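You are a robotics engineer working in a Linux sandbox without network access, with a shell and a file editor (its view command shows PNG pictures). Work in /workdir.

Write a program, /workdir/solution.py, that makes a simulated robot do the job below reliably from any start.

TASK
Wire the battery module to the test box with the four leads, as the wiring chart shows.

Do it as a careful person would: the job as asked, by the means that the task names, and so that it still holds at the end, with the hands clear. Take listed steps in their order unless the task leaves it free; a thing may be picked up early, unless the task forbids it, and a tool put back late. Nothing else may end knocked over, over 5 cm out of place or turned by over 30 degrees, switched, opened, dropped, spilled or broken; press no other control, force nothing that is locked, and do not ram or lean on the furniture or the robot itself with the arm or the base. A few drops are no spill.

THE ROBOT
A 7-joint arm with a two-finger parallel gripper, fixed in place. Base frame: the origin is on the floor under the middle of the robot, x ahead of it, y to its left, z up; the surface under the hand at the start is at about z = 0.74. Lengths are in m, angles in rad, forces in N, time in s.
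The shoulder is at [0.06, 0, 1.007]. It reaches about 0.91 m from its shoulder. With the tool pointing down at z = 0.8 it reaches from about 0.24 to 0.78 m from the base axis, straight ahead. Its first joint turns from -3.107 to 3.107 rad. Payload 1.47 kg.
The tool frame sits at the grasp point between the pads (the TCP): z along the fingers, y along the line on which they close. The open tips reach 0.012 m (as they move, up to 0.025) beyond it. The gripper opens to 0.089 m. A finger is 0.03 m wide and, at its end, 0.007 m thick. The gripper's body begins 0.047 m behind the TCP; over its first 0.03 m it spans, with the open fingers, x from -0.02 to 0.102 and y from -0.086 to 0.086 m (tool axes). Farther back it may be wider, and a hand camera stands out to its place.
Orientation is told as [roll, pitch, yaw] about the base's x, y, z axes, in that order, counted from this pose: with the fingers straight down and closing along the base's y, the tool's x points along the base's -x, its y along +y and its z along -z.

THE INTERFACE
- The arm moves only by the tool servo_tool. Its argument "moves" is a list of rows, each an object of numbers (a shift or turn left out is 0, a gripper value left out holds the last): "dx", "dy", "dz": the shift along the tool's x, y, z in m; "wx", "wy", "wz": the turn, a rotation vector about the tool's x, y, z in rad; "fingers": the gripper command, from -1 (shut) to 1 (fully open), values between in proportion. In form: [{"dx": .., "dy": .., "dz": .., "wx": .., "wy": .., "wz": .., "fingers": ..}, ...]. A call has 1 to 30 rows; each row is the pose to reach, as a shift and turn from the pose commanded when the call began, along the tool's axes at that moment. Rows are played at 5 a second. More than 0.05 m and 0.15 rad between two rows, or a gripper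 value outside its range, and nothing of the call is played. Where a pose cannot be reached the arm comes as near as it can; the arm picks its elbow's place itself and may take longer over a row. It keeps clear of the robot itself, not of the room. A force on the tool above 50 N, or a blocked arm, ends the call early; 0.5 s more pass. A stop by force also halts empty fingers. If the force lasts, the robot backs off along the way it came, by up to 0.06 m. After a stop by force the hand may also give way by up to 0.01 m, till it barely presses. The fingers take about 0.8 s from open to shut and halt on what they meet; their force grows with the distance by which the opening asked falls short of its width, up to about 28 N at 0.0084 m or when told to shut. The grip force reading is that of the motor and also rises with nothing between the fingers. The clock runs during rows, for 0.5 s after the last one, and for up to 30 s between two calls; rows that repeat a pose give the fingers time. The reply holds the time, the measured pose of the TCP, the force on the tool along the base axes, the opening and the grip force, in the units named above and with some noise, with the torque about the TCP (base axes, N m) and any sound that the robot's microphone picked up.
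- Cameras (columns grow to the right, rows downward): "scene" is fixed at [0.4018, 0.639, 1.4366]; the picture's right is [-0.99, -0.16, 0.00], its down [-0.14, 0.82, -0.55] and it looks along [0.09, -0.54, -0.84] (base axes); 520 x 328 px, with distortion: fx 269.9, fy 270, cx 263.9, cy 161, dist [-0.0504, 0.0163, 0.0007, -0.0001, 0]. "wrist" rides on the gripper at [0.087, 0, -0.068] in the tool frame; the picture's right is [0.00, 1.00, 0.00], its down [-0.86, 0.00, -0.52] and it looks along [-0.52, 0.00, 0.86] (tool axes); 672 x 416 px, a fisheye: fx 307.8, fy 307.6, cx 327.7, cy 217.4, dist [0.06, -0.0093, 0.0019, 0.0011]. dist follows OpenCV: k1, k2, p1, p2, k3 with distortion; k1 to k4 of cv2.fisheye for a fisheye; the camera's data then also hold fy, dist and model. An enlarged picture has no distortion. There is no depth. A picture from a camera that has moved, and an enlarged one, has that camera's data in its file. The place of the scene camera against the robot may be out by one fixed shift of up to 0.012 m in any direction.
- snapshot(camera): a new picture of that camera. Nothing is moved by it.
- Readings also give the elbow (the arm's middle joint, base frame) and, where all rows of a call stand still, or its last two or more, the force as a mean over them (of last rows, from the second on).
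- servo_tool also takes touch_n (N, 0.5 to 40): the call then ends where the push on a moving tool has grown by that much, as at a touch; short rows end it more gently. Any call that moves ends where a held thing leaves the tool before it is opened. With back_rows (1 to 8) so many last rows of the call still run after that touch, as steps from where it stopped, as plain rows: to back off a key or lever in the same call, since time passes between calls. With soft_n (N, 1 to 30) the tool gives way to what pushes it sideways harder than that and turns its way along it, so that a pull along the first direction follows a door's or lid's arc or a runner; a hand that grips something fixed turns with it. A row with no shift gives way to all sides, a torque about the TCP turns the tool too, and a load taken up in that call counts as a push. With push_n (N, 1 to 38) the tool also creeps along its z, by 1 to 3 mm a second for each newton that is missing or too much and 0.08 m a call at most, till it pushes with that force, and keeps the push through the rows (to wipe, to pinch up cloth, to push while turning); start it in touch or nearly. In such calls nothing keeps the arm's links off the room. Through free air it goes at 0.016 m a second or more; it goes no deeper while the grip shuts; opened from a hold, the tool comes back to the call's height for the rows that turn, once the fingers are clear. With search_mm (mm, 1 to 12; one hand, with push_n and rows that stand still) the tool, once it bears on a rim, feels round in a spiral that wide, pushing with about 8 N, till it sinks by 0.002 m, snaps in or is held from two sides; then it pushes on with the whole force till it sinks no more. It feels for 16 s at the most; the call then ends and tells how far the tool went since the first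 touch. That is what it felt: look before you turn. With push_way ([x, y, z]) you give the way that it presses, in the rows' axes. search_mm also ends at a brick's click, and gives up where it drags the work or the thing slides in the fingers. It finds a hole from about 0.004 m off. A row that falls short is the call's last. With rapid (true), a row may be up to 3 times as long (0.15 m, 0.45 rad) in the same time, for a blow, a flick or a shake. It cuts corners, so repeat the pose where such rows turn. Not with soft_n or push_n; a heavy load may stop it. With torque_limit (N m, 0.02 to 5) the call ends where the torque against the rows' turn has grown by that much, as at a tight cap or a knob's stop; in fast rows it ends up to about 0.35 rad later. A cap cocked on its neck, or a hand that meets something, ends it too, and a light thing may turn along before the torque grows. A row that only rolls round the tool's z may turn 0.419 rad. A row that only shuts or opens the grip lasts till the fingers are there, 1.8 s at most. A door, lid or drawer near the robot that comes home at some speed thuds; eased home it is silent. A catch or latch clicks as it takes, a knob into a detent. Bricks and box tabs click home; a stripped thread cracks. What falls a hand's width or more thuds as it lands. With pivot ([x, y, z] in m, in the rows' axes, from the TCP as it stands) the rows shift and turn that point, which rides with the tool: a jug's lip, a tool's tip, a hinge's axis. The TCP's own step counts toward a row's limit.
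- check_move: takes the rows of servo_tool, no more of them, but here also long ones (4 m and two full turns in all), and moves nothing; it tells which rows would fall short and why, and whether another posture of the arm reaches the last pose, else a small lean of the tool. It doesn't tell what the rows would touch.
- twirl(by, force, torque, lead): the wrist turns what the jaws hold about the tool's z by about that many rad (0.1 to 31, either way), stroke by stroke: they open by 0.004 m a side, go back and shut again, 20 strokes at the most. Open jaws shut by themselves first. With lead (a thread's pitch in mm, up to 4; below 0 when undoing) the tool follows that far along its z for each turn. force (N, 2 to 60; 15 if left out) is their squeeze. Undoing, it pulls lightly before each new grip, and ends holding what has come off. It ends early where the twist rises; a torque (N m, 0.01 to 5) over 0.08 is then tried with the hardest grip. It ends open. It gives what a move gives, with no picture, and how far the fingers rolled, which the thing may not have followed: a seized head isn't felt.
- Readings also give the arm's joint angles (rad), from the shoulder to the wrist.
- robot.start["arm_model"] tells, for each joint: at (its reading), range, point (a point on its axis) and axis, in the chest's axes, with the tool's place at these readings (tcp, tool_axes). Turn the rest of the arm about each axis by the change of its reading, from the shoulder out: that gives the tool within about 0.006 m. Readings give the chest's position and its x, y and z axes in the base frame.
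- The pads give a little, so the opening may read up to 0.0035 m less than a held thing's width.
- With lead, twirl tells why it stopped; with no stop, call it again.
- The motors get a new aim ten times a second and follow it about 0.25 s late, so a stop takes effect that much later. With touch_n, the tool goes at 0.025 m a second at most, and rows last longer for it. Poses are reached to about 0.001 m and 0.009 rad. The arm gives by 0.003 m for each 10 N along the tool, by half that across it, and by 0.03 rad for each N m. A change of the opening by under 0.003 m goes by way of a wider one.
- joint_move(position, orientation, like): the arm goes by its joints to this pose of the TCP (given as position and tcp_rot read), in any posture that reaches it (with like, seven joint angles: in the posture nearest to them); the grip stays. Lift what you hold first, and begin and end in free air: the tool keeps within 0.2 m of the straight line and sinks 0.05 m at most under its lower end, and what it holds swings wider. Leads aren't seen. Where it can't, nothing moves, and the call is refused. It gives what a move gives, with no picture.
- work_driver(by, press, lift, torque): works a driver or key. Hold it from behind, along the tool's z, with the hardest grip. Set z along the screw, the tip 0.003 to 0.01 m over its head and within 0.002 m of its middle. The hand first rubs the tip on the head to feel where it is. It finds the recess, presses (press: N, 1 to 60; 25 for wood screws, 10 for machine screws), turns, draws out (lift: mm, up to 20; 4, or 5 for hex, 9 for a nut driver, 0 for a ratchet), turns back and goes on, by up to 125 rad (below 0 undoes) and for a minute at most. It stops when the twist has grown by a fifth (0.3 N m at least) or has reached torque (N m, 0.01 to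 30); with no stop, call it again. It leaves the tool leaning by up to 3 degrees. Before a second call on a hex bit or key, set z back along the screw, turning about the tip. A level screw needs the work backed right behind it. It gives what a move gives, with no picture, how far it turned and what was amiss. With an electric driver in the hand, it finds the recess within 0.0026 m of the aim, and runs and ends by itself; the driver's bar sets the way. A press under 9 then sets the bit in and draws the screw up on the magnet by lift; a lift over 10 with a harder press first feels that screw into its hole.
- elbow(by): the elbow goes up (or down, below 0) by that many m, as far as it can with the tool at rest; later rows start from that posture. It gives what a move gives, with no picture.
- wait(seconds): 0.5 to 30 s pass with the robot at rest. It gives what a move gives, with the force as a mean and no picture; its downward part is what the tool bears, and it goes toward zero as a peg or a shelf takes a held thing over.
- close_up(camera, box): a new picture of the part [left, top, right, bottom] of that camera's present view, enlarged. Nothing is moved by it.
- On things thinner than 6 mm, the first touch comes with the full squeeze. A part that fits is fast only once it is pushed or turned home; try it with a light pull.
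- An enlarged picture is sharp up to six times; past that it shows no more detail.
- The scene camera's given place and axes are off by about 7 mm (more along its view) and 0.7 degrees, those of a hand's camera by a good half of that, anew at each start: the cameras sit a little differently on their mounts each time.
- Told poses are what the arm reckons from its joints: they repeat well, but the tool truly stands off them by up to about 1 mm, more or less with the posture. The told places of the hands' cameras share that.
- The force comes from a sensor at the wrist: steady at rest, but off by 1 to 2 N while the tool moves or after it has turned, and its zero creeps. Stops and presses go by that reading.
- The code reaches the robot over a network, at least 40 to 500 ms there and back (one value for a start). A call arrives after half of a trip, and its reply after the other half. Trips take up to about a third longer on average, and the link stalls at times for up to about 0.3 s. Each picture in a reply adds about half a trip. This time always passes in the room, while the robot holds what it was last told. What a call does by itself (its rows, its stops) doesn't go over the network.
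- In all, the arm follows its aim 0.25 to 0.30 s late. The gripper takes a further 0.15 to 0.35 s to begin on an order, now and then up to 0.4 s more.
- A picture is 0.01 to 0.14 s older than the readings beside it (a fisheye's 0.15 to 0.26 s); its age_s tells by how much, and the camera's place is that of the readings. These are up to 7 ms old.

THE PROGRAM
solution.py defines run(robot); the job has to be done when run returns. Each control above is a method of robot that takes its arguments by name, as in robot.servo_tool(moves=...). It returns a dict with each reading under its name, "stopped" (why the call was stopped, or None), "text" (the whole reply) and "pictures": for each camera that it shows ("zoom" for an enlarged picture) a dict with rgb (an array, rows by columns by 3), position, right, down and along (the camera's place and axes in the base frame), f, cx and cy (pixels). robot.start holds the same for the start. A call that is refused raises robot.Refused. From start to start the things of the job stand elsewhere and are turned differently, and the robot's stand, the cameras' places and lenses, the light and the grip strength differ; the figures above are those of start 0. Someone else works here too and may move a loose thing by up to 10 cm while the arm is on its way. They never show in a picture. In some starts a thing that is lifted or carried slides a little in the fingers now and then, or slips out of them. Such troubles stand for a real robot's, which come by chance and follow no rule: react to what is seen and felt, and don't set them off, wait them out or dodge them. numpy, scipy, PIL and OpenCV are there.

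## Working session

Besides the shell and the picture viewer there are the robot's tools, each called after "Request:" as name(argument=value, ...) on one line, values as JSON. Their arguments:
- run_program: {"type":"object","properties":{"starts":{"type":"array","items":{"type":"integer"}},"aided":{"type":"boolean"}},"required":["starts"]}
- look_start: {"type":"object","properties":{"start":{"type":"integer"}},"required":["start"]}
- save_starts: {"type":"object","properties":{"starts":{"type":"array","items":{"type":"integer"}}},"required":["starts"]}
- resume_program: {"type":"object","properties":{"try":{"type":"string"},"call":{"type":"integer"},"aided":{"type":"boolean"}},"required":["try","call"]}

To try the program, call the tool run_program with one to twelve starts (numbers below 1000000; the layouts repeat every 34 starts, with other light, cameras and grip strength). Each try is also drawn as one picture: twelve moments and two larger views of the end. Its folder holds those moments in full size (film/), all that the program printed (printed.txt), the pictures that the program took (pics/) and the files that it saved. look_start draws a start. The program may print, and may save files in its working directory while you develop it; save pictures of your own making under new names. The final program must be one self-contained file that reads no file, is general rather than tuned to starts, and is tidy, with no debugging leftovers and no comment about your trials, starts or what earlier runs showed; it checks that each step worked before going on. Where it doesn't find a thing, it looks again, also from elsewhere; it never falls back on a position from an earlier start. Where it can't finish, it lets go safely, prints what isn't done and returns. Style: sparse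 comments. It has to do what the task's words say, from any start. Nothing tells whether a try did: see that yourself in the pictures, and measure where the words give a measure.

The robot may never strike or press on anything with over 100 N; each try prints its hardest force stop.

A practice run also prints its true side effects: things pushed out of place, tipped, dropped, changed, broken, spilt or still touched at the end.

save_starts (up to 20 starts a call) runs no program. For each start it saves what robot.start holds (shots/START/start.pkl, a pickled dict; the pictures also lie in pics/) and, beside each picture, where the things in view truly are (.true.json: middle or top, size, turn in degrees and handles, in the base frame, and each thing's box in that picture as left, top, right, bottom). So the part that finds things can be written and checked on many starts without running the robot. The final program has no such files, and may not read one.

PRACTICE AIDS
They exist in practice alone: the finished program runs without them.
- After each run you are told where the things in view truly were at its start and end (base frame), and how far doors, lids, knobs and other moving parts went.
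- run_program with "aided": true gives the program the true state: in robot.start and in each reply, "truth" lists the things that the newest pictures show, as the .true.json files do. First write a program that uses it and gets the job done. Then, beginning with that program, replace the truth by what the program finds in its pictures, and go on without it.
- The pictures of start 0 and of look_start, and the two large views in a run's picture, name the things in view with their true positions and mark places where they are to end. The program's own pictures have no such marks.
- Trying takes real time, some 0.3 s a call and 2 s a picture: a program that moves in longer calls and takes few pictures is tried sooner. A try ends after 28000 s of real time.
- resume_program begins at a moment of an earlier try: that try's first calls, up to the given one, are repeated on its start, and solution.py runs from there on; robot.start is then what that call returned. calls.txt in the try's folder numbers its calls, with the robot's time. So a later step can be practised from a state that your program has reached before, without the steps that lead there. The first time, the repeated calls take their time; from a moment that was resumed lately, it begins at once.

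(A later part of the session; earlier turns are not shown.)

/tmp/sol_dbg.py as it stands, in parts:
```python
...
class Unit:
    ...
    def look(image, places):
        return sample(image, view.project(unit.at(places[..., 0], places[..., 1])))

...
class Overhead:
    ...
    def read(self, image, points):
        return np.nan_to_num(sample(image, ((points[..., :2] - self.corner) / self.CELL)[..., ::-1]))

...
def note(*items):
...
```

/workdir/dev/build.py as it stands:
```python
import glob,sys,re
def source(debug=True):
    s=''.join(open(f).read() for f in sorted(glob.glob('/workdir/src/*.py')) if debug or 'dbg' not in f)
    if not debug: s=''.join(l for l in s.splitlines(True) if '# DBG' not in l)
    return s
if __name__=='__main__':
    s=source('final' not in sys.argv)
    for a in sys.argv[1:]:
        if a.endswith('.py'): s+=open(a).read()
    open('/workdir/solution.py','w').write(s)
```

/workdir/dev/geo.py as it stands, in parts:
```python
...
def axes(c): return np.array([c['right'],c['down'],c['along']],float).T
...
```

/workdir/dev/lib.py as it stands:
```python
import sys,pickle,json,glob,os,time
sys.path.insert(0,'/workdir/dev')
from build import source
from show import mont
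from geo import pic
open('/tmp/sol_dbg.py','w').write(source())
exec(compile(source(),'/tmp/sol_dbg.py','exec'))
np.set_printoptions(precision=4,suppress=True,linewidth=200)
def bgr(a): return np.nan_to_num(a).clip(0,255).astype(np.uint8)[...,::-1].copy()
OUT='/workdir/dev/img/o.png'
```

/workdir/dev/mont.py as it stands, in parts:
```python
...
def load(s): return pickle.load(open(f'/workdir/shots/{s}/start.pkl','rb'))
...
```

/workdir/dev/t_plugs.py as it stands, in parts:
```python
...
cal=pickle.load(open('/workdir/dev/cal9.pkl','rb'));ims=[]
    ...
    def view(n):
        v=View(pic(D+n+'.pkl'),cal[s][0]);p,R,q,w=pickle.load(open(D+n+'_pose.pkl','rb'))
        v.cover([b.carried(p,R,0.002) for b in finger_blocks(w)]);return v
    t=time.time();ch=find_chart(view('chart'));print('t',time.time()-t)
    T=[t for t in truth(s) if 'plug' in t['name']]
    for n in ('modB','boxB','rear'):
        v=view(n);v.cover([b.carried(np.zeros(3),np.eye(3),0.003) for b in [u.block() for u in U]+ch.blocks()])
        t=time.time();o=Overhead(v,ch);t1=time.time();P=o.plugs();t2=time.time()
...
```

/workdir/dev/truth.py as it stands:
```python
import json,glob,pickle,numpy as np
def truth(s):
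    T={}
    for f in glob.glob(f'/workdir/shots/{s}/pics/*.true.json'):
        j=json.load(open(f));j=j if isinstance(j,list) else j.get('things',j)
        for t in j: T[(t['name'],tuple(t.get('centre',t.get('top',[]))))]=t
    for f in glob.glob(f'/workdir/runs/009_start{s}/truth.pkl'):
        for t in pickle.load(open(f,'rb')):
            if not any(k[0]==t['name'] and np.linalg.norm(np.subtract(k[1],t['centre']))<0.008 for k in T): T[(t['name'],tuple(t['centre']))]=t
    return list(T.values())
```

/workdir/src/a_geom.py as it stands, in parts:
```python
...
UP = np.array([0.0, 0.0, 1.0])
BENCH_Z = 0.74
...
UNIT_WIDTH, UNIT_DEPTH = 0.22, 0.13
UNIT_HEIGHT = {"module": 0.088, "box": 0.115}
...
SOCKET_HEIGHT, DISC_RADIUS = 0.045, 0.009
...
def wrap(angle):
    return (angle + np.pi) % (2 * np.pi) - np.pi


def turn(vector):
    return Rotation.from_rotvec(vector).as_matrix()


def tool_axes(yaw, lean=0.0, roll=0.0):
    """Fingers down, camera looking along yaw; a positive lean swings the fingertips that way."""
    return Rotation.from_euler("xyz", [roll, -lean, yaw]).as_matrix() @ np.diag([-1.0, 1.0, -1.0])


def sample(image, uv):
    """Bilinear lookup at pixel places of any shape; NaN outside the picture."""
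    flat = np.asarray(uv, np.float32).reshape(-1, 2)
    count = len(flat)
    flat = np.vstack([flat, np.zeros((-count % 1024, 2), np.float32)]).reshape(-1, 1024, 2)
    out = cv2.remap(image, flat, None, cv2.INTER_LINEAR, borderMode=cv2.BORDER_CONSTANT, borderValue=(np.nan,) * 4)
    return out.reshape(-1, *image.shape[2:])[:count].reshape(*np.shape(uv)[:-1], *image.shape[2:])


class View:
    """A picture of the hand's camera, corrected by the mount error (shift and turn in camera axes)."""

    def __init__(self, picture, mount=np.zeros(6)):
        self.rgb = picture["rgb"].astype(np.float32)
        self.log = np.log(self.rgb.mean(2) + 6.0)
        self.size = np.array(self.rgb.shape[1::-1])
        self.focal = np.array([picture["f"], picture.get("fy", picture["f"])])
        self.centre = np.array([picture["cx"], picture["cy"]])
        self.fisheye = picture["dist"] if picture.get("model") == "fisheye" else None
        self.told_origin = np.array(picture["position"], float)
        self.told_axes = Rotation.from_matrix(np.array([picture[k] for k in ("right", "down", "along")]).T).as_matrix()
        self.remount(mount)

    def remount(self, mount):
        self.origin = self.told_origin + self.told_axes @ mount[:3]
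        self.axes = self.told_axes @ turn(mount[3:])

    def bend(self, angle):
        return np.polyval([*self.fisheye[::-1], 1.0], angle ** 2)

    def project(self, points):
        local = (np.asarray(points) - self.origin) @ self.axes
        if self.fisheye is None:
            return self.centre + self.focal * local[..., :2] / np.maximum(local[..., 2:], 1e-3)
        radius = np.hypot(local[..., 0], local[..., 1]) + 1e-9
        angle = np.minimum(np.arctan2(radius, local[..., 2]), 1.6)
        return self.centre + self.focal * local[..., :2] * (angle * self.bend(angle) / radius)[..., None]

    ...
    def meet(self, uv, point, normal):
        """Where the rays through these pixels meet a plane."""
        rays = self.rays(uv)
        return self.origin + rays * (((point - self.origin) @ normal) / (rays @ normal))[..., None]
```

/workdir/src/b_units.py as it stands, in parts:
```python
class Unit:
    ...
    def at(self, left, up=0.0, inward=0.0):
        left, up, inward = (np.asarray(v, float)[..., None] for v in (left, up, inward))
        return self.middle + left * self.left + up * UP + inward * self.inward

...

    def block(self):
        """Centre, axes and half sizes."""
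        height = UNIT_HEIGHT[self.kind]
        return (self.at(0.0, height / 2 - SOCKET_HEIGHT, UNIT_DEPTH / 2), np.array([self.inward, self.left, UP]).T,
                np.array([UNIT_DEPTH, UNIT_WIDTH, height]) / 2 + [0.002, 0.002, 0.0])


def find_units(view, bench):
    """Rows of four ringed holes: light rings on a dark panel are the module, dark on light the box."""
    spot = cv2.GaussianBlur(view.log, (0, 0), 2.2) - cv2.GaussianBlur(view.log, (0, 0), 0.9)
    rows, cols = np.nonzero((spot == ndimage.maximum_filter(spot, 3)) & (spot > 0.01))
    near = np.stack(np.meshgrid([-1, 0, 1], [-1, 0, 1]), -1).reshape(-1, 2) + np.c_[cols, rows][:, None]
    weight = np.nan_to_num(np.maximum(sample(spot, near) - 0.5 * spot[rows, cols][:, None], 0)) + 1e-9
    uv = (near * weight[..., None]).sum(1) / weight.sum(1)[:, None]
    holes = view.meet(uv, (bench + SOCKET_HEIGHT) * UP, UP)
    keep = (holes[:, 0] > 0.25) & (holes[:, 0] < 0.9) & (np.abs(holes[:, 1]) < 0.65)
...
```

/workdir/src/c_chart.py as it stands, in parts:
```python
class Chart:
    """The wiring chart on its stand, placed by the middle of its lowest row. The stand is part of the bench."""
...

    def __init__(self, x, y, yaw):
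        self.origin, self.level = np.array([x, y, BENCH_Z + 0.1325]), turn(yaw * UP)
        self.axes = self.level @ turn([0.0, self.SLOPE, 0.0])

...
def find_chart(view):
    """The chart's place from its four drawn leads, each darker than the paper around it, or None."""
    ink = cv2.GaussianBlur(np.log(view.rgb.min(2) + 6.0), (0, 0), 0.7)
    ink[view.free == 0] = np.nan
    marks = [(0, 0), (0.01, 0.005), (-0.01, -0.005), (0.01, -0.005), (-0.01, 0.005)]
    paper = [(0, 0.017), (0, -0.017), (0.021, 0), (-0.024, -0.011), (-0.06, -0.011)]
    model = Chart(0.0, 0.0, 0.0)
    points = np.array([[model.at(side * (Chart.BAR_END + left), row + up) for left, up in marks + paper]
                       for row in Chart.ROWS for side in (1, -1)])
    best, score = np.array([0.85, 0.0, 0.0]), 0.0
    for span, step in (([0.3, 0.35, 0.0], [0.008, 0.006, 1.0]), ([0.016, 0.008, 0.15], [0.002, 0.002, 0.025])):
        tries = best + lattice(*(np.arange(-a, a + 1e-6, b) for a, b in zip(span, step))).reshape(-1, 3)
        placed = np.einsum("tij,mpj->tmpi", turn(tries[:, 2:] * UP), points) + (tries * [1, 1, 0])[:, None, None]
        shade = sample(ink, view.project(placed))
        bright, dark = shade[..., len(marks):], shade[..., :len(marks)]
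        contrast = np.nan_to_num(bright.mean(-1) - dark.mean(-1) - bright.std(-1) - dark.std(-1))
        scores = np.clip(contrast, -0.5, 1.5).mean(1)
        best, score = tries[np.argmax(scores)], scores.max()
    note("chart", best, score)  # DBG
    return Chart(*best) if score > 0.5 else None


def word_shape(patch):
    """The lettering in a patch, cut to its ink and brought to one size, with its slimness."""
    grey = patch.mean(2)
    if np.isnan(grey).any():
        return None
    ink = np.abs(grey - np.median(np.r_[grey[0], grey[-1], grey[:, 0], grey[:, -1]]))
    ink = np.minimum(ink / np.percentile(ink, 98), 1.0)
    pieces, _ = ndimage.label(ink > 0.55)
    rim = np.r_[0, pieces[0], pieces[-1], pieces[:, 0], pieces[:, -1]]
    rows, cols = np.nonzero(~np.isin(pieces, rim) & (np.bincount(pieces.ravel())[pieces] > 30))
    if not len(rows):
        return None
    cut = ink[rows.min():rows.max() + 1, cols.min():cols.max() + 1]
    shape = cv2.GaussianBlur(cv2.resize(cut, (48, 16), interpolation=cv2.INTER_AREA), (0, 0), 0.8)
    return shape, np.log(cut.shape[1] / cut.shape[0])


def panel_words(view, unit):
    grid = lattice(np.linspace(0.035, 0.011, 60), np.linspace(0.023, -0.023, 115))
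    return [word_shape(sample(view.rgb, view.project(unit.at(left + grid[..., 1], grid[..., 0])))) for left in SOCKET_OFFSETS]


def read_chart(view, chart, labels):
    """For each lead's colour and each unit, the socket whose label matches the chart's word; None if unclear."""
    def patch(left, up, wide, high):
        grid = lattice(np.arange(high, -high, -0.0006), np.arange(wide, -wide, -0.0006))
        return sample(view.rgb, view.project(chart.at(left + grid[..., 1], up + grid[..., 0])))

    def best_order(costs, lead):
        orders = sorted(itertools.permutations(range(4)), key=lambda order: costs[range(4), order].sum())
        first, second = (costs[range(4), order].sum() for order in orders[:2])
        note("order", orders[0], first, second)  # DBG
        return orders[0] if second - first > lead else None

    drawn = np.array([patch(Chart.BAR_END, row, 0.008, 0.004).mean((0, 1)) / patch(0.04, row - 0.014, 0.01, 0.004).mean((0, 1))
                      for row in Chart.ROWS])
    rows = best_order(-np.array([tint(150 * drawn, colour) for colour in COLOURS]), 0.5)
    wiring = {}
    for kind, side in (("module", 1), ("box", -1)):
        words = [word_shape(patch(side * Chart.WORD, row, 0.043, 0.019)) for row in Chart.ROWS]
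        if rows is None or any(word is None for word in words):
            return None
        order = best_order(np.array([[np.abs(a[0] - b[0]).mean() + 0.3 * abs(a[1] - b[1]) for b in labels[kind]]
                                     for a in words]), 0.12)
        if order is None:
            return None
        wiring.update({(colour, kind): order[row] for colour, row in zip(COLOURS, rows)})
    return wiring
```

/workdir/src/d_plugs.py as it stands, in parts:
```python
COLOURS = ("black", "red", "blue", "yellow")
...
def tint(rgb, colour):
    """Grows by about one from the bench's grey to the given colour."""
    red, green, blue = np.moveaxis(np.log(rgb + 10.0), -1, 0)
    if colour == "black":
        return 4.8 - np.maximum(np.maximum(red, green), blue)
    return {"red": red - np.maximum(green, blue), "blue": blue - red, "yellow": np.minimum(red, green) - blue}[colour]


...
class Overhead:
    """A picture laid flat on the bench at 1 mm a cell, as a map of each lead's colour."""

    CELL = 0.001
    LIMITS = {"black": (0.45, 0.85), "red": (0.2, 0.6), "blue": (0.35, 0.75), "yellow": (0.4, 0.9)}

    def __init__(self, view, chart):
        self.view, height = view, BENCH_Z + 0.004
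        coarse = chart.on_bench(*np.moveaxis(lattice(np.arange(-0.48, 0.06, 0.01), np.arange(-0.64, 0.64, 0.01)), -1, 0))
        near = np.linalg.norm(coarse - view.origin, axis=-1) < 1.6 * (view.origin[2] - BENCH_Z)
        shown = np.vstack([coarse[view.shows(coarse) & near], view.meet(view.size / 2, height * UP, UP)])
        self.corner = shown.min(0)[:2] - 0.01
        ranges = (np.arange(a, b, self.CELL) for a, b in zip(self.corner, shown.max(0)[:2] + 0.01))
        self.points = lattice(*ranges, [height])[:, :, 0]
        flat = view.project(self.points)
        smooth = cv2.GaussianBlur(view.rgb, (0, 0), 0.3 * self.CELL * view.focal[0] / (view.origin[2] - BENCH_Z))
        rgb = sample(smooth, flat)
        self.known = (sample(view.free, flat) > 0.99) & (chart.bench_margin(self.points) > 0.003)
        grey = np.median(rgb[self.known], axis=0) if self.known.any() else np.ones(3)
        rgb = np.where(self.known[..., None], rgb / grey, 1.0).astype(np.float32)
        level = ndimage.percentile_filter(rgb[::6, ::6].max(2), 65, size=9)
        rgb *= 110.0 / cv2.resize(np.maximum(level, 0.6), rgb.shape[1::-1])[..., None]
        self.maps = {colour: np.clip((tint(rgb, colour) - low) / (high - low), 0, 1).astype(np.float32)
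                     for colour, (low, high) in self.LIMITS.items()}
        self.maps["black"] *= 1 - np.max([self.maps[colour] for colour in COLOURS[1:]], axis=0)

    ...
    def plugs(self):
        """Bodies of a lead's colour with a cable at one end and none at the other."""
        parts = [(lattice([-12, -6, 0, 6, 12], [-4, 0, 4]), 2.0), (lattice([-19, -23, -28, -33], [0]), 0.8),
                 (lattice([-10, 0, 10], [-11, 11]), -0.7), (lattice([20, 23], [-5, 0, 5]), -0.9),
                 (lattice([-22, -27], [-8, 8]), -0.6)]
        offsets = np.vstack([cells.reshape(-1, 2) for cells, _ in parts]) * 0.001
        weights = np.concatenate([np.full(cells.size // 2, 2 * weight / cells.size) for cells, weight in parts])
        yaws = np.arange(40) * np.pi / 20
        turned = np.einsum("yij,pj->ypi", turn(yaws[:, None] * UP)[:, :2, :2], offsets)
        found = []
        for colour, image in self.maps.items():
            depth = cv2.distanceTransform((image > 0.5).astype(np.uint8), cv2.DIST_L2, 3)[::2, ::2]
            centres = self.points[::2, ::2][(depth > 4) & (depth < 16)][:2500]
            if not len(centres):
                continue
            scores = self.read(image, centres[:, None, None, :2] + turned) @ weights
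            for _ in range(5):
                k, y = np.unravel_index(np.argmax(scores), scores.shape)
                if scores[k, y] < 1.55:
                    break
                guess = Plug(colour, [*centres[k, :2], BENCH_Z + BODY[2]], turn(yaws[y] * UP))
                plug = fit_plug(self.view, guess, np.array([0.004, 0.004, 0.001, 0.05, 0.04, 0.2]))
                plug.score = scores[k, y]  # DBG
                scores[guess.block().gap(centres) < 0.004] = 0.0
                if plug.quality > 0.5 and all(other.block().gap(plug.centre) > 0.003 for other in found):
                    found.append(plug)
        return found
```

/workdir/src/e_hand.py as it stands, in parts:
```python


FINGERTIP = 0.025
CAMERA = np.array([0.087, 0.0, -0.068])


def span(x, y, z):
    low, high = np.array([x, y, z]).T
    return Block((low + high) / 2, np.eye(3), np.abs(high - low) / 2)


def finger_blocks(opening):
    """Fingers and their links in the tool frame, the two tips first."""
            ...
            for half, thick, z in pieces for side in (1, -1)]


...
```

View /workdir/dev/img/o.png

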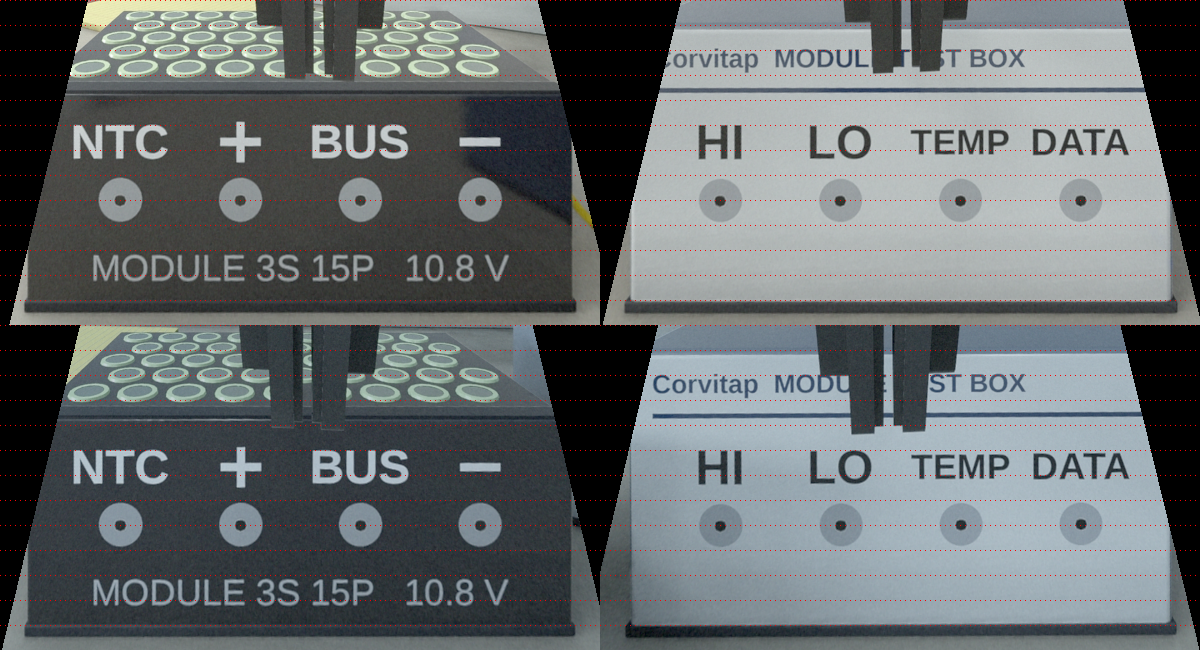

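```bash
cd /workdir && python3 - <<'E'
s=open('src/a_geom.py').read()
s=s.replace('''    """Fingers down, camera looking along yaw; a positive lean swings the fingertips that way."""
    return Rotation.from_euler("xyz", [roll, -lean, yaw]).as_matrix() @ np.diag([-1.0, 1.0, -1.0])
''','''    """Fingers down, camera looking along yaw; a positive lean swings the fingertips that way."""
    return Rotation.from_euler("ZXY", [yaw, roll, -lean]).as_matrix() @ np.diag([-1.0, 1.0, -1.0])


def lattice(*ranges):
    return np.stack(np.meshgrid(*ranges, indexing="ij"), -1)


class Block:
    """A box in space."""

    def __init__(self, centre, axes, half):
        self.centre, self.axes, self.half = np.array(centre, float), np.array(axes, float), np.array(half, float)

    def gap(self, points):
        """Distance of points from the surface, below zero inside."""
        beyond = np.abs((points - self.centre) @ self.axes) - self.half
        return np.linalg.norm(np.maximum(beyond, 0), axis=-1) + np.minimum(beyond.max(-1), 0)

    def skin(self, spacing):
        cells = lattice(*(np.linspace(-1, 1, int(2 * h / spacing) + 2) for h in self.half)).reshape(-1, 3)
        return self.centre + (cells[np.abs(cells).max(1) == 1] * self.half) @ self.axes.T

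    def carried(self, position, axes):
        return Block(position + axes @ self.centre, axes @ self.axes, self.half)

    def grown(self, by):
        return Block(self.centre, self.axes, self.half + by)


def clearance(points, blocks):
    return min((block.gap(points).min() for block in blocks), default=1.0)
''')
s=s.replace('''        self.remount(mount)

    def remount''','''        self.free = np.ones(self.log.shape, np.float32)
        self.remount(mount)

    def remount''')
s=s.replace('''        return self.origin + rays * (((point - self.origin) @ normal) / (rays @ normal))[..., None]
''','''        return self.origin + rays * (((point - self.origin) @ normal) / (rays @ normal))[..., None]

    def cover(self, blocks):
        """Leave out the parts of the picture that these blocks take up."""
        for block in blocks:
            points = block.skin(0.02)
            points = points[(points - self.origin) @ self.axes[:, 2] > 0.005]
            if len(points) > 2:
                cv2.fillConvexPoly(self.free, cv2.convexHull(self.project(points).round().astype(np.int32)), 0.0)

    def shows(self, points):
        return sample(self.free, self.project(points)) > 0.99
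''')
open('src/a_geom.py','w').write(s)
s=open('src/b_units.py').read()
i=s.index('    def block(self):');j=s.index('def find_units')
s=s[:i]+'''    def block(self):
        height = UNIT_HEIGHT[self.kind]
        return Block(self.at(0.0, height / 2 - SOCKET_HEIGHT, UNIT_DEPTH / 2), turn(self.yaw * UP),
                     np.array([UNIT_DEPTH, UNIT_WIDTH, height]) / 2 + 0.001)


'''+s[j:]
open('src/b_units.py','w').write(s)
E
sed -i 's/b.carried(p,R,0.002)/b.carried(p,R).grown(0.002)/; s/b.carried(np.zeros(3),np.eye(3),0.003)/b.grown(0.003)/' dev/t_plugs.py
python3 dev/t_plugs.py
```

```text
chart [0.884 -0.002 -0.] 0.8337
t 0.6602792739868164
21 modB 0.1 0.4 bla s2.8 q0.92 e-2,2,-0 0d | bla s2.5 q0.91 e-2,3,-0 0d | red s2.8 q1.00 e-1,1,1 -1d | red s2.8 q0.99 e-0,2,-0 0d
21 boxB 0.1 0.3 blu s2.8 q0.92 e1,-3,-1 2d | blu s2.8 q0.96 e1,-3,-1 4d | yel s1.8 q0.75 e-4,-1,-1 177d
21 rear 0.2 0.9 bla s2.6 q0.80 e3,4,0 2d | bla s2.4 q0.81 e3,4,-0 1d | red s2.5 q0.63 e3,3,-0 7d | red s2.4 q0.87 e2,1,-0 -0d | blu s2.7 q0.95 e3,0,-0 -1d | blu s2.7 q0.95 e3,0,-0 -2d | yel s2.8 q0.99 e3,1,0 -1d | yel s2.7 q0.89 e2,2,-1 -3d | yel s2.6 q0.80 e-61,189,0 119d | yel s2.3 q0.73 e-60,167,0 -63d
chart [0.742 -0.1 -0.] 0.9684
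t 0.37108707427978516
1 modB 0.1 0.3 bla s1.8 q0.84 e-80,23,1 -85d | red s2.8 q0.91 e-1,-1,-0 -1d | red s2.8 q0.95 e-0,0,0 0d
1 boxB 0.1 0.2 blu s2.8 q1.00 e-1,-2,0 -1d | blu s2.8 q0.87 e-0,-1,-1 0d | yel s2.7 q0.99 e-1,-2,0 -0d | yel s2.6 q1.00 e-1,-2,0 1d
1 rear 0.2 0.6 bla s2.0 q0.86 e3,-2,-0 2d | red s2.5 q0.67 e3,0,-0 1d | red s2.4 q0.63 e3,-1,0 -3d | blu s2.4 q0.96 e1,0,-0 2d | blu s2.4 q0.98 e0,0,-1 0d | yel s2.2 q0.95 e-1,-1,-0 -2d
chart [0.844 -0.156 -0.] 1.163
t 0.504828929901123
22 modB 0.1 0.3 bla s1.8 q0.96 e-3,-3,-0 0d | red s2.8 q1.00 e-4,-2,0 -1d | red s2.8 q0.95 e-3,-2,-0 -0d
22 boxB 0.1 0.4 blu s2.8 q1.00 e0,1,-0 0d | blu s2.8 q0.99 e1,1,-1 -1d | blu s1.6 q0.53 e-19,14,0 -168d | yel s2.8 q0.97 e1,1,-0 1d | yel s2.7 q0.96 e1,2,-0 2d
22 rear 0.2 0.6 bla s2.6 q0.89 e-1,5,-0 -2d | red s2.6 q0.91 e-4,8,-0 -0d | red s2.5 q0.86 e-4,9,-0 -1d | blu s2.5 q0.99 e0,5,-1 3d | blu s2.4 q0.92 e1,6,-0 -1d | yel s2.4 q0.97 e0,5,-0 -0d | yel s2.0 q0.90 e-1,5,-0 1d | yel s1.8 q0.51 e-24,-1,0 -158d
chart [0.894 -0.048 -0.025] 1.011
t 0.7906496524810791
24 modB 0.1 0.4 bla s2.3 q0.99 e-0,0,-0 -2d | bla s1.9 q0.63 e3,-0,-0 -0d | red s2.8 q0.99 e-0,1,-0 0d | red s2.8 q1.00 e-0,1,-1 -0d | red s2.3 q0.52 e110,221,1 162d
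24 boxB 0.1 0.3 blu s2.8 q0.96 e1,-1,-0 2d | blu s2.8 q0.98 e1,-1,-0 1d | yel s2.7 q0.94 e-0,-1,-1 4d | yel s2.6 q0.93 e-0,-1,-1 5d
24 rear 0.2 0.5 bla s2.6 q0.84 e0,1,-0 3d | red s2.4 q0.81 e-0,1,-0 3d | red s2.4 q0.87 e-0,2,-1 2d | blu s2.7 q0.85 e-1,-1,-0 -1d | yel s2.7 q0.95 e-1,-1,-0 -3d | yel s2.6 q0.91 e-1,-1,-0 -3d
```

View /workdir/dev/img/o.png

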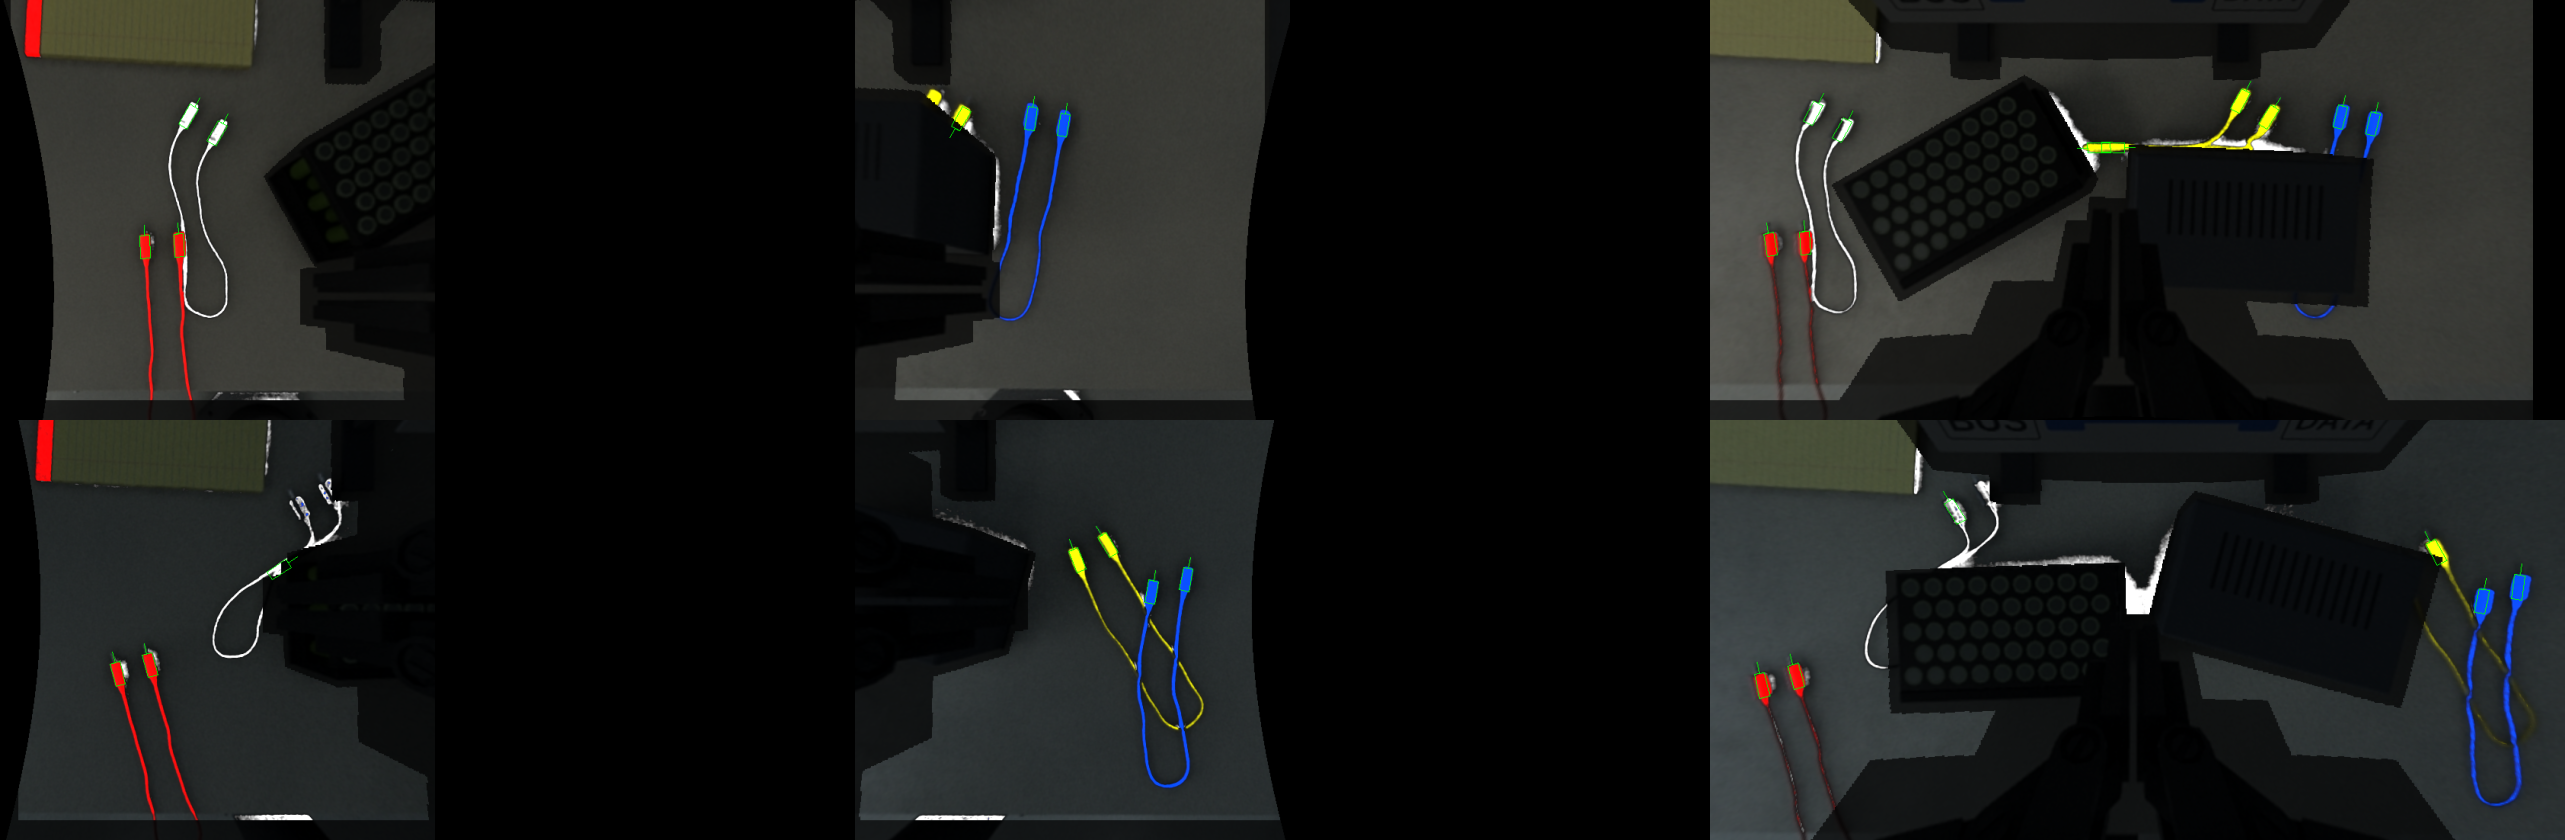

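```bash
cd /workdir && python3 - <<'E'
s=open('src/d_plugs.py').read()
s=s.replace('''        level = ndimage.percentile_filter(rgb[::6, ::6].max(2), 65, size=9)
        rgb *= 110.0 / cv2.resize(np.maximum(level, 0.6), rgb.shape[1::-1])[..., None]
''','''        level = cv2.morphologyEx(cv2.blur(rgb.max(2), (3, 3)) * self.known, cv2.MORPH_CLOSE, np.ones((41, 41), np.uint8))
        rgb *= 110.0 / np.maximum(level, 0.3)[..., None]
        self.rgb = rgb  # DBG
''')
open('src/d_plugs.py','w').write(s)
E
python3 - <<'E'
exec(open('/workdir/dev/lib.py').read())
from truth import truth
import re
rows={c:[] for c in COLOURS}
for s in range(34):
    st=pickle.load(open(f'shots/{s}/start.pkl','rb'));v=View(st['pictures']['wrist'])
    T=json.load(open(f'shots/{s}/pics/000_wrist.true.json'));T=T if isinstance(T,list) else T['things']
    for t in T:
        if 'plug' not in t['name']: continue
        c=np.array(t['centre']);col=t['name'].split()[0]
        if np.linalg.norm(c-v.origin)>0.6: continue
        g=c+lattice(np.arange(-.06,.06,.001),np.arange(-.06,.06,.001),[0.0])[:,:,0]
        rgb=sample(cv2.GaussianBlur(v.rgb,(0,0),0.8),v.project(g))
        if np.isnan(rgb).any(): continue
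        grey=np.median(rgb,axis=(0,1))
        if grey.max()<45 or abs(tint(grey,'yellow'))>0.35: continue
        n=(rgb/grey*110)[48:72,48:72].reshape(-1,3);k=np.argsort(-tint(n,col))[:60];m=n[k].mean(0)
        rows[col].append([tint(m,c) for c in COLOURS]+[grey.mean()])
for c in COLOURS: print(c,len(rows[c]));print(np.percentile(rows[c],[3,15,50,97],axis=0).round(2))
E
```

```text
black 17
[[  0.76  -0.32   0.1   -0.32  70.66]
 [  0.92  -0.28   0.14  -0.28  82.06]
 [  1.21  -0.19   0.19  -0.19  98.55]
 [  1.62  -0.11   0.32  -0.1  108.92]]
red 13
[[ -0.14   0.87  -1.29  -0.01 101.04]
 [ -0.     1.    -1.24  -0.   104.14]
 [  0.29   1.13  -1.15   0.01 120.36]
 [  0.53   1.28  -0.87   0.03 162.81]]
blue 18
[[ -0.36  -1.55   1.21  -1.55  75.15]
 [ -0.32  -1.48   1.3   -1.48  81.92]
 [ -0.29  -1.4    1.4   -1.4   97.15]
 [ -0.1   -1.21   1.55  -1.21 134.05]]
yellow 26
[[ -0.48   0.06  -1.63   0.11  54.25]
 [ -0.42   0.1   -1.57   1.05  71.73]
 [ -0.35   0.11  -1.36   1.25  83.36]
 [ -0.07   0.2   -0.19   1.5  120.39]]
```

```bash
cd /workdir && python3 - <<'E'
s=open('src/d_plugs.py').read()
s=s.replace('''{"black": (0.45, 0.85), "red": (0.2, 0.6), "blue": (0.35, 0.75), "yellow": (0.4, 0.9)}''','''{"black": (0.4, 0.8), "red": (0.25, 0.7), "blue": (0.5, 0.9), "yellow": (0.45, 0.9)}''')
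s=s.replace('''            scores = self.read(image, centres[:, None, None, :2] + turned) @ weights
''','''            scores = self.read(np.where(self.known, image, np.float32(0.4)), centres[:, None, None, :2] + turned) @ weights
''')
s=s.replace("scores[k, y] < 1.55","scores[k, y] < 1.7").replace("plug.quality > 0.5 ","plug.quality > 0.55 ")
open('src/d_plugs.py','w').write(s)
s=open('src/c_chart.py').read()
s=s.replace('''    def __init__(self, x, y, yaw):
        self.origin, self.level = np.array([x, y, BENCH_Z + 0.1325]), turn(yaw * UP)
''','''    def __init__(self, x, y, yaw, rise=0.0):
        self.origin, self.level = np.array([x, y, BENCH_Z + 0.1325 + rise]), turn(yaw * UP)
''')
s=s.replace('''    return Chart(*best) if score > 0.5 else None
''','''    return Chart(*best) if score > 0.5 else None


def refine_chart(view, chart):
    """The chart's place from the middles of its drawn plugs in an enlarged picture, or None."""
    grid = lattice(np.arange(-0.026, 0.0261, 0.001), np.arange(-0.018, 0.0181, 0.001))
    marks, pixels = [], []
    for left, up in itertools.product((Chart.BAR_END, -Chart.BAR_END), Chart.ROWS):
        shade = sample(view.rgb.min(2), view.project(chart.at(left + grid[..., 0], up + grid[..., 1])))
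        solid = ndimage.binary_opening(shade < np.mean(np.percentile(shade, [15, 85])), np.ones((12, 12)))
        if 450 < solid.sum() < 850:
            marks.append((left, up))
            pixels.append(view.project(chart.at(*(grid[solid].mean(0) + [left, up]))))
    if len(marks) < 6:
        return None
    fit = least_squares(lambda v: np.r_[(view.project(Chart(*v).at(*np.transpose(marks))) - pixels).ravel(), v[2] / 0.02],
                        [*chart.origin[:2], 0.0, 0.0], x_scale=0.01)
    note("chart fit", fit.x, len(marks), np.abs(fit.fun).max())  # DBG
    return Chart(*fit.x)
''')
open('src/c_chart.py','w').write(s)
s=open('dev/t_plugs.py').read()
s=s.replace("print('t',time.time()-t)","ch=refine_chart(view('chart'),ch) or ch\n    print(read_chart(view('chart'),ch,{u.kind:panel_words(View(pic(D+u.kind[:3]+'1z.pkl'),cal[s][0]),u) for u in U}))")
open('dev/t_plugs.py','w').write(s)
E
python3 dev/t_plugs.py
```

```text
chart [0.884 -0.002 -0.] 0.8337
chart fit [0.8962 -0.0018 -0.0021 -0.0027] 8 0.1771
order (2, 3, 0, 1) -4.076 -2.075
order (2, 0, 1, 3) 1.458 1.69
order (3, 2, 1, 0) 1.153 1.329
{('black', 'module'): 1, ('red', 'module'): 3, ('blue', 'module'): 2, ('yellow', 'module'): 0, ('black', 'box'): 1, ('red', 'box'): 0, ('blue', 'box'): 3, ('yellow', 'box'): 2}
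21 modB 0.1 0.4 bla s2.8 q0.92 e-2,2,-1 0d | bla s2.7 q0.91 e-2,3,-0 0d | red s2.8 q1.00 e-1,2,1 -1d | red s2.8 q0.99 e-1,2,0 0d
21 boxB 0.1 0.2 blu s2.8 q0.96 e1,-3,-1 4d | blu s2.8 q0.91 e1,-3,-1 2d | yel s1.8 q0.96 e-0,-3,-1 -1d
21 rear 0.2 0.7 bla s2.6 q0.80 e3,4,-0 2d | bla s2.5 q0.81 e3,4,-0 1d | red s2.4 q0.63 e3,4,-0 7d | red s2.4 q0.85 e2,1,-0 1d | blu s2.7 q0.97 e3,0,-1 -2d | blu s2.7 q0.94 e3,0,-0 -1d | yel s2.7 q0.99 e3,1,0 -1d | yel s2.7 q0.88 e2,2,-1 -4d | yel s2.2 q0.84 e-60,188,0 120d
chart [0.742 -0.1 -0.] 0.9684
chart fit [0.746 -0.1012 -0.0041 -0.001] 7 0.2258
order (3, 2, 0, 1) -3.732 -3.725
None
1 modB 0.1 0.4 bla s1.9 q0.62 e5,-9,0 -7d | red s2.6 q0.95 e-0,0,0 0d
1 boxB 0.1 0.2 blu s2.8 q0.99 e-1,-2,0 -1d | blu s2.7 q0.91 e-1,-1,-0 0d | yel s2.6 q0.97 e-1,-2,-0 -0d | yel s2.5 q1.00 e-1,-2,0 1d
1 rear 0.2 0.6 bla s2.4 q0.66 e5,-4,0 -5d | red s2.3 q0.61 e4,-4,-0 -5d | red s2.3 q0.63 e3,-1,0 -3d | blu s2.4 q0.96 e1,-0,-0 2d | blu s2.4 q0.98 e1,0,-1 1d | yel s2.1 q0.95 e-1,-1,0 -2d
chart [0.844 -0.156 -0.] 1.163
chart fit [0.8423 -0.155 0.0026 0.0001] 8 0.4218
order (2, 3, 0, 1) -4.427 -2.271
None
22 modB 0.1 0.4 bla s2.3 q0.95 e-3,-3,-0 -0d | bla s1.9 q0.99 e-3,-2,-0 -0d | red s2.8 q0.95 e-3,-2,-0 -0d | red s2.8 q1.00 e-4,-2,0 -1d
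22 boxB 0.1 0.3 blu s2.8 q0.99 e1,1,-1 -1d | blu s2.7 q1.00 e0,1,-0 0d | yel s2.8 q0.96 e1,2,-0 2d | yel s2.7 q0.96 e1,1,-0 1d
22 rear 0.2 0.5 bla s2.5 q0.63 e-0,2,-0 -8d | red s2.5 q0.91 e-4,9,-0 0d | red s2.5 q0.86 e-4,9,-0 -1d | blu s2.6 q0.99 e0,5,-1 3d | blu s2.4 q0.91 e1,6,-0 -2d | yel s2.5 q0.95 e-0,5,-1 -4d | yel s2.1 q0.92 e-1,5,-0 1d
chart [0.894 -0.048 -0.025] 1.011
chart fit [0.8957 -0.0493 -0.0021 -0.0003] 7 0.2489
order (2, 3, 0, 1) -3.963 -2.204Traceback (most recent call last):
  File "/workdir/dev/t_plugs.py", line 14, in <module>
    print(read_chart(view('chart'),ch,{u.kind:panel_words(View(pic(D+u.kind[:3]+'1z.pkl'),cal[s][0]),u) for u in U}))
          ~~~~~~~~~~^^^^^^^^^^^^^^^^^^^^^^^^^^^^^^^^^^^^^^^^^^^^^^^^^^^^^^^^^^^^^^^^^^^^^^^^^^^^^^^^^^^^^^^^^^^^^^^^
  File "/tmp/sol_dbg.py", line 358, in read_chart
    order = best_order(np.array([[np.abs(a[0] - b[0]).mean() + 0.3 * abs(a[1] - b[1]) for b in labels[kind]]
                                                ~^^^
TypeError: 'NoneType' object is not subscriptable
```

```bash
cd /workdir && python3 - <<'E'
s=open('src/c_chart.py').read()
s=s.replace("def best_order(costs, lead):","def best_order(costs, worst, lead):").replace("if second - first > lead else None","if first < worst and second - first > lead else None")
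s=s.replace("for colour in COLOURS]), 0.5)","for colour in COLOURS]), -2.0, 0.5)").replace("for a in words]), 0.12)","for a in words]), 0.8, 0.2)")
open('src/c_chart.py','w').write(s)
E
cat > src/f_arm.py <<'E'


class Trouble(Exception):
    """A step did not work out; the job goes on with a fresh look."""


class Arm:
    """The robot's controls in the base frame, and its kinematics."""

    ROLL_STOP, MOST_SWING = 2.95, 0.62

    def __init__(self, robot):
        self.robot = robot
        model, chest = robot.start["arm_model"], np.array(robot.start["chest axes"]).T
        self.zero, self.limits = np.array(model["at"]), np.array(model["range"]).T
        self.pivots = np.array(model["point"]) @ chest.T + robot.start["chest position"]
        self.hinges = np.array(model["axis"]) @ chest.T
        self.hinges /= np.linalg.norm(self.hinges, axis=1, keepdims=True)
        self.rest = chest @ model["tcp"] + robot.start["chest position"], chest @ np.array(model["tool_axes"]).T
        self.take(robot.start)

    def take(self, reply):
        self.reply, self.position = reply, np.array(reply["position"])
        self.axes = Rotation.from_euler("xyz", reply["tcp_rot"]).as_matrix() @ tool_axes(0.0)
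        self.joints, self.opening = np.array(reply["joint angles"]), reply["opening"]
        note("  .", reply["time_s"], self.position, reply["tcp_rot"], "F", reply["force"], "w", self.opening, "q", self.joints[[2, 4, 5, 6]], (reply["stopped"] or "")[:70], reply.get("heard", ""), "REACH" * ("out of reach" in reply.get("text", "")))  # DBG

    def forward(self, joints):
        """The tool's position and axes, and how they change with each joint."""
        axes, shift, pivots, hinges = np.eye(3), np.zeros(3), [], []
        for pivot, hinge, rotation in zip(self.pivots, self.hinges, turn(self.hinges * (joints - self.zero)[:, None])):
            pivots.append(axes @ pivot + shift)
            hinges.append(axes @ hinge)
            shift, axes = shift + axes @ (pivot - rotation @ pivot), axes @ rotation
        position = axes @ self.rest[0] + shift
        return position, axes @ self.rest[1], np.c_[np.cross(hinges, position - pivots), 0.3 * np.array(hinges)].T

    def converge(self, position, axes, joints, fixed):
        for _ in range(40):
            here, here_axes, jacobian = self.forward(joints)
            error = np.r_[position - here, 0.3 * angle_between(here_axes.T, axes.T) * -1]
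            if np.linalg.norm(error) < 3e-4:
                return joints
            jacobian[:, fixed] = 0.0
            change = jacobian.T @ np.linalg.solve(jacobian @ jacobian.T + 2e-4 * np.eye(6), error)
            joints = joints + change * min(1.0, 0.4 / np.abs(change).max())
        return None

    def posture(self, position, axes, roll=None):
        """Joint angles for a pose, with the last joint as near to roll as it can be, and the strain of it.

        Past that joint's stop the elbow has to swing out; the strain is how far past. None if out of reach."""
        azimuth = np.arctan2(position[1], position[0])
        seed = np.array([azimuth, 0.3, 0.0, 1.7, 0.0, 1.1, azimuth - np.arctan2(axes[1, 0], axes[0, 0])])
        joints = self.converge(position, axes, seed, 2)
        if joints is None:
            return None
        joints[6] = wrap(joints[6]) if roll is None else roll + wrap(joints[6] - roll)
        strain = max(abs(joints[6]) - self.ROLL_STOP, 0.0)
        if strain > self.MOST_SWING:
            return None
        if strain:
            joints[6] = np.sign(joints[6]) * self.ROLL_STOP
            joints = self.converge(position, axes, joints, 6)
        if joints is None or joints[3] < 0.55 or (np.abs(joints - self.limits.mean(0)) > np.ptp(self.limits, axis=0) / 2 - 0.08).any():
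            return None
        return joints, strain

    def play(self, poses, opening=None, rest=2, **options):
        """Go through these poses, one a row; False if the robot stopped early."""
        for first in range(0, len(poses), 25):
            rows = [dict(zip(("dx", "dy", "dz", "wx", "wy", "wz"),
                             np.r_[(position - self.position) @ self.axes, angle_between(self.axes, axes)].tolist()))
                    for position, axes in poses[first:first + 25]]
            rows += [dict(rows[-1]) for _ in range(rest)]
            if opening is not None:
                rows = [dict(row, fingers=2 * opening / FULL_OPENING - 1) for row in rows]
            self.take(self.robot.servo_tool(moves=rows, **options))
            if self.reply["stopped"]:
                return False
        return True

    def follow(self, points, axes=None, step=0.035, **options):
        """Go along straight lines through these points, turning evenly to the given axes."""
        points = np.vstack([self.position, points])
        rotation = np.zeros(3) if axes is None else angle_between(self.axes, axes)
        way = np.r_[0.0, np.cumsum(np.linalg.norm(np.diff(points, axis=0), axis=1) + 1e-9)]
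        count = int(max(way[-1] / step, np.linalg.norm(rotation) / min(0.12, 5 * step))) + 1
        shares = np.arange(1, count + 1) / count
        places = np.transpose([np.interp(shares * way[-1], way, column) for column in points.T])
        return self.play([(place, self.axes @ turn(share * rotation)) for place, share in zip(places, shares)], **options)

    def reach(self, points, axes=None, **options):
        if not self.follow(points, axes, **options) or np.linalg.norm(self.position - np.atleast_2d(points)[-1]) > 0.012:
            raise Trouble(self.reply["stopped"] or "the arm fell short")

    def grip(self, opening):
        self.play([(self.position, self.axes)], opening, rest=3)

    def jump(self, joints):
        position, axes, _ = self.forward(joints)
        angles = Rotation.from_matrix(axes @ tool_axes(0.0)).as_euler("xyz")
        try:
            self.take(self.robot.joint_move(position=position.tolist(), orientation=angles.tolist(), like=joints.tolist()))
        except self.robot.Refused as refusal:
            note("jump refused", refusal)  # DBG
            return False
        return not self.reply["stopped"]
E
python3 - <<'E'
s=open('/workdir/src/f_arm.py').read()
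s=s.replace("0.3 * angle_between(here_axes.T, axes.T) * -1]","0.3 * here_axes @ angle_between(here_axes, axes)]")
open('/workdir/src/f_arm.py','w').write(s)
s=open('/workdir/src/a_geom.py').read()
s=s.replace('''def tool_axes(''','''def angle_between(axes, other):
    """The turn, about the first axes, that leads to the other."""
    return Rotation.from_matrix(axes.T @ other).as_rotvec()


def tool_axes(''',1)
open('/workdir/src/a_geom.py','w').write(s)
s=open('/workdir/src/e_hand.py').read()
s=s.replace("FINGERTIP = 0.025\n","FINGERTIP, FULL_OPENING = 0.025, 0.0889\n")
open('/workdir/src/e_hand.py','w').write(s)
E
cat > dev/t_jm.py <<'E'

def run(robot):
    import time
    a = Arm(robot)
    for p, R, roll in (([0.33,0.03,1.1], tool_axes(-0.12,0.8), None), ([0.33,0.03,0.98], tool_axes(-0.12,0.5), None), ([0.45,0.1,0.98], tool_axes(0,0.15), None), ([0.45,-0.2,0.98], tool_axes(0,0.15), None), ([0.45,-0.1,0.98], tool_axes(0,0.15), -3), ([0.5,-0.4,1.05], tool_axes(1.57,-0.15), None), ([0.5,0.4,1.05], tool_axes(-1.57,-0.15), None)):
        q = a.posture(np.array(p), R, roll)
        note("want", q[0] if q else None)
        if q:
            t = time.time(); a.jump(q[0]); note(a.joints, time.time()-t)
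    print(a.reply["text"])
    r = robot.check_move(moves=[{"dx":0.1},{"dx":0.1,"dz":0.1,"wz":-1.5},{"dy":0.6}])
    print(r)
E
python3 dev/build.py dev/t_jm.py && python3 - <<'E'
exec(open('/workdir/dev/lib.py').read())
class R: start=pickle.load(open('/workdir/shots/0/start.pkl','rb'))
a=Arm(R)
for p, Rr, roll in (([0.33,0.03,1.1], tool_axes(-0.12,0.8), None), ([0.33,0.03,0.98], tool_axes(-0.12,0.5), None), ([0.45,0.1,0.98], tool_axes(0,0.15), None),([0.45,-0.1,0.98], tool_axes(0,0.15), -3), ([0.5,-0.4,1.05], tool_axes(1.57,-0.15), None),([0.76,0,0.77], tool_axes(0,0), None),([0.78,0,0.77], tool_axes(0,0), None),([0.88,0.0,0.77], tool_axes(0.3,0.5), None)):
    t=time.time();print(a.posture(np.array(p),Rr,roll),round(time.time()-t,3))
E
```

```text
  . 0 [0.4733 0.2099 1.0972] [0.0, 0.0, 0.0] F [0.0, 0.0, 0.0] w 0.0888 q [0.016 0.002 1.466 -2.674]   
(array([ 0.3493, -1.4175,  0.    ,  2.855 , -0.3963,  0.9987, -2.5788]), 0.0) 0.004
(array([ 0.2228, -1.242 ,  0.    ,  3.0004, -0.2043,  0.9182, -2.7126]), 0.0) 0.003
(array([ 0.2699, -0.3408,  0.    ,  2.3858, -0.0489,  0.9526, -2.8457]), 0.0) 0.002
(array([ 0.8316, -0.6285, -0.9452,  2.3555, -0.559 ,  1.0893, -2.95  ]), np.float64(0.48720640768582646)) 0.004
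(array([-0.6946,  0.3281,  0.    ,  1.4094, -0.1193,  1.3097,  0.9029]), 0.0) 0.001
(array([-0.2412,  1.1331,  0.4955,  0.9423, -0.4882,  1.1643, -2.95  ]), np.float64(0.19144042961488505)) 0.003
(array([-0.219 ,  1.335 ,  0.7381,  0.6151, -0.7363,  1.3443, -2.95  ]), np.float64(0.19145625099076025)) 0.004
(array([-0.029 ,  1.321 ,  0.    ,  0.685 ,  0.2504,  0.6738,  2.6536]), 0.0) 0.003
```

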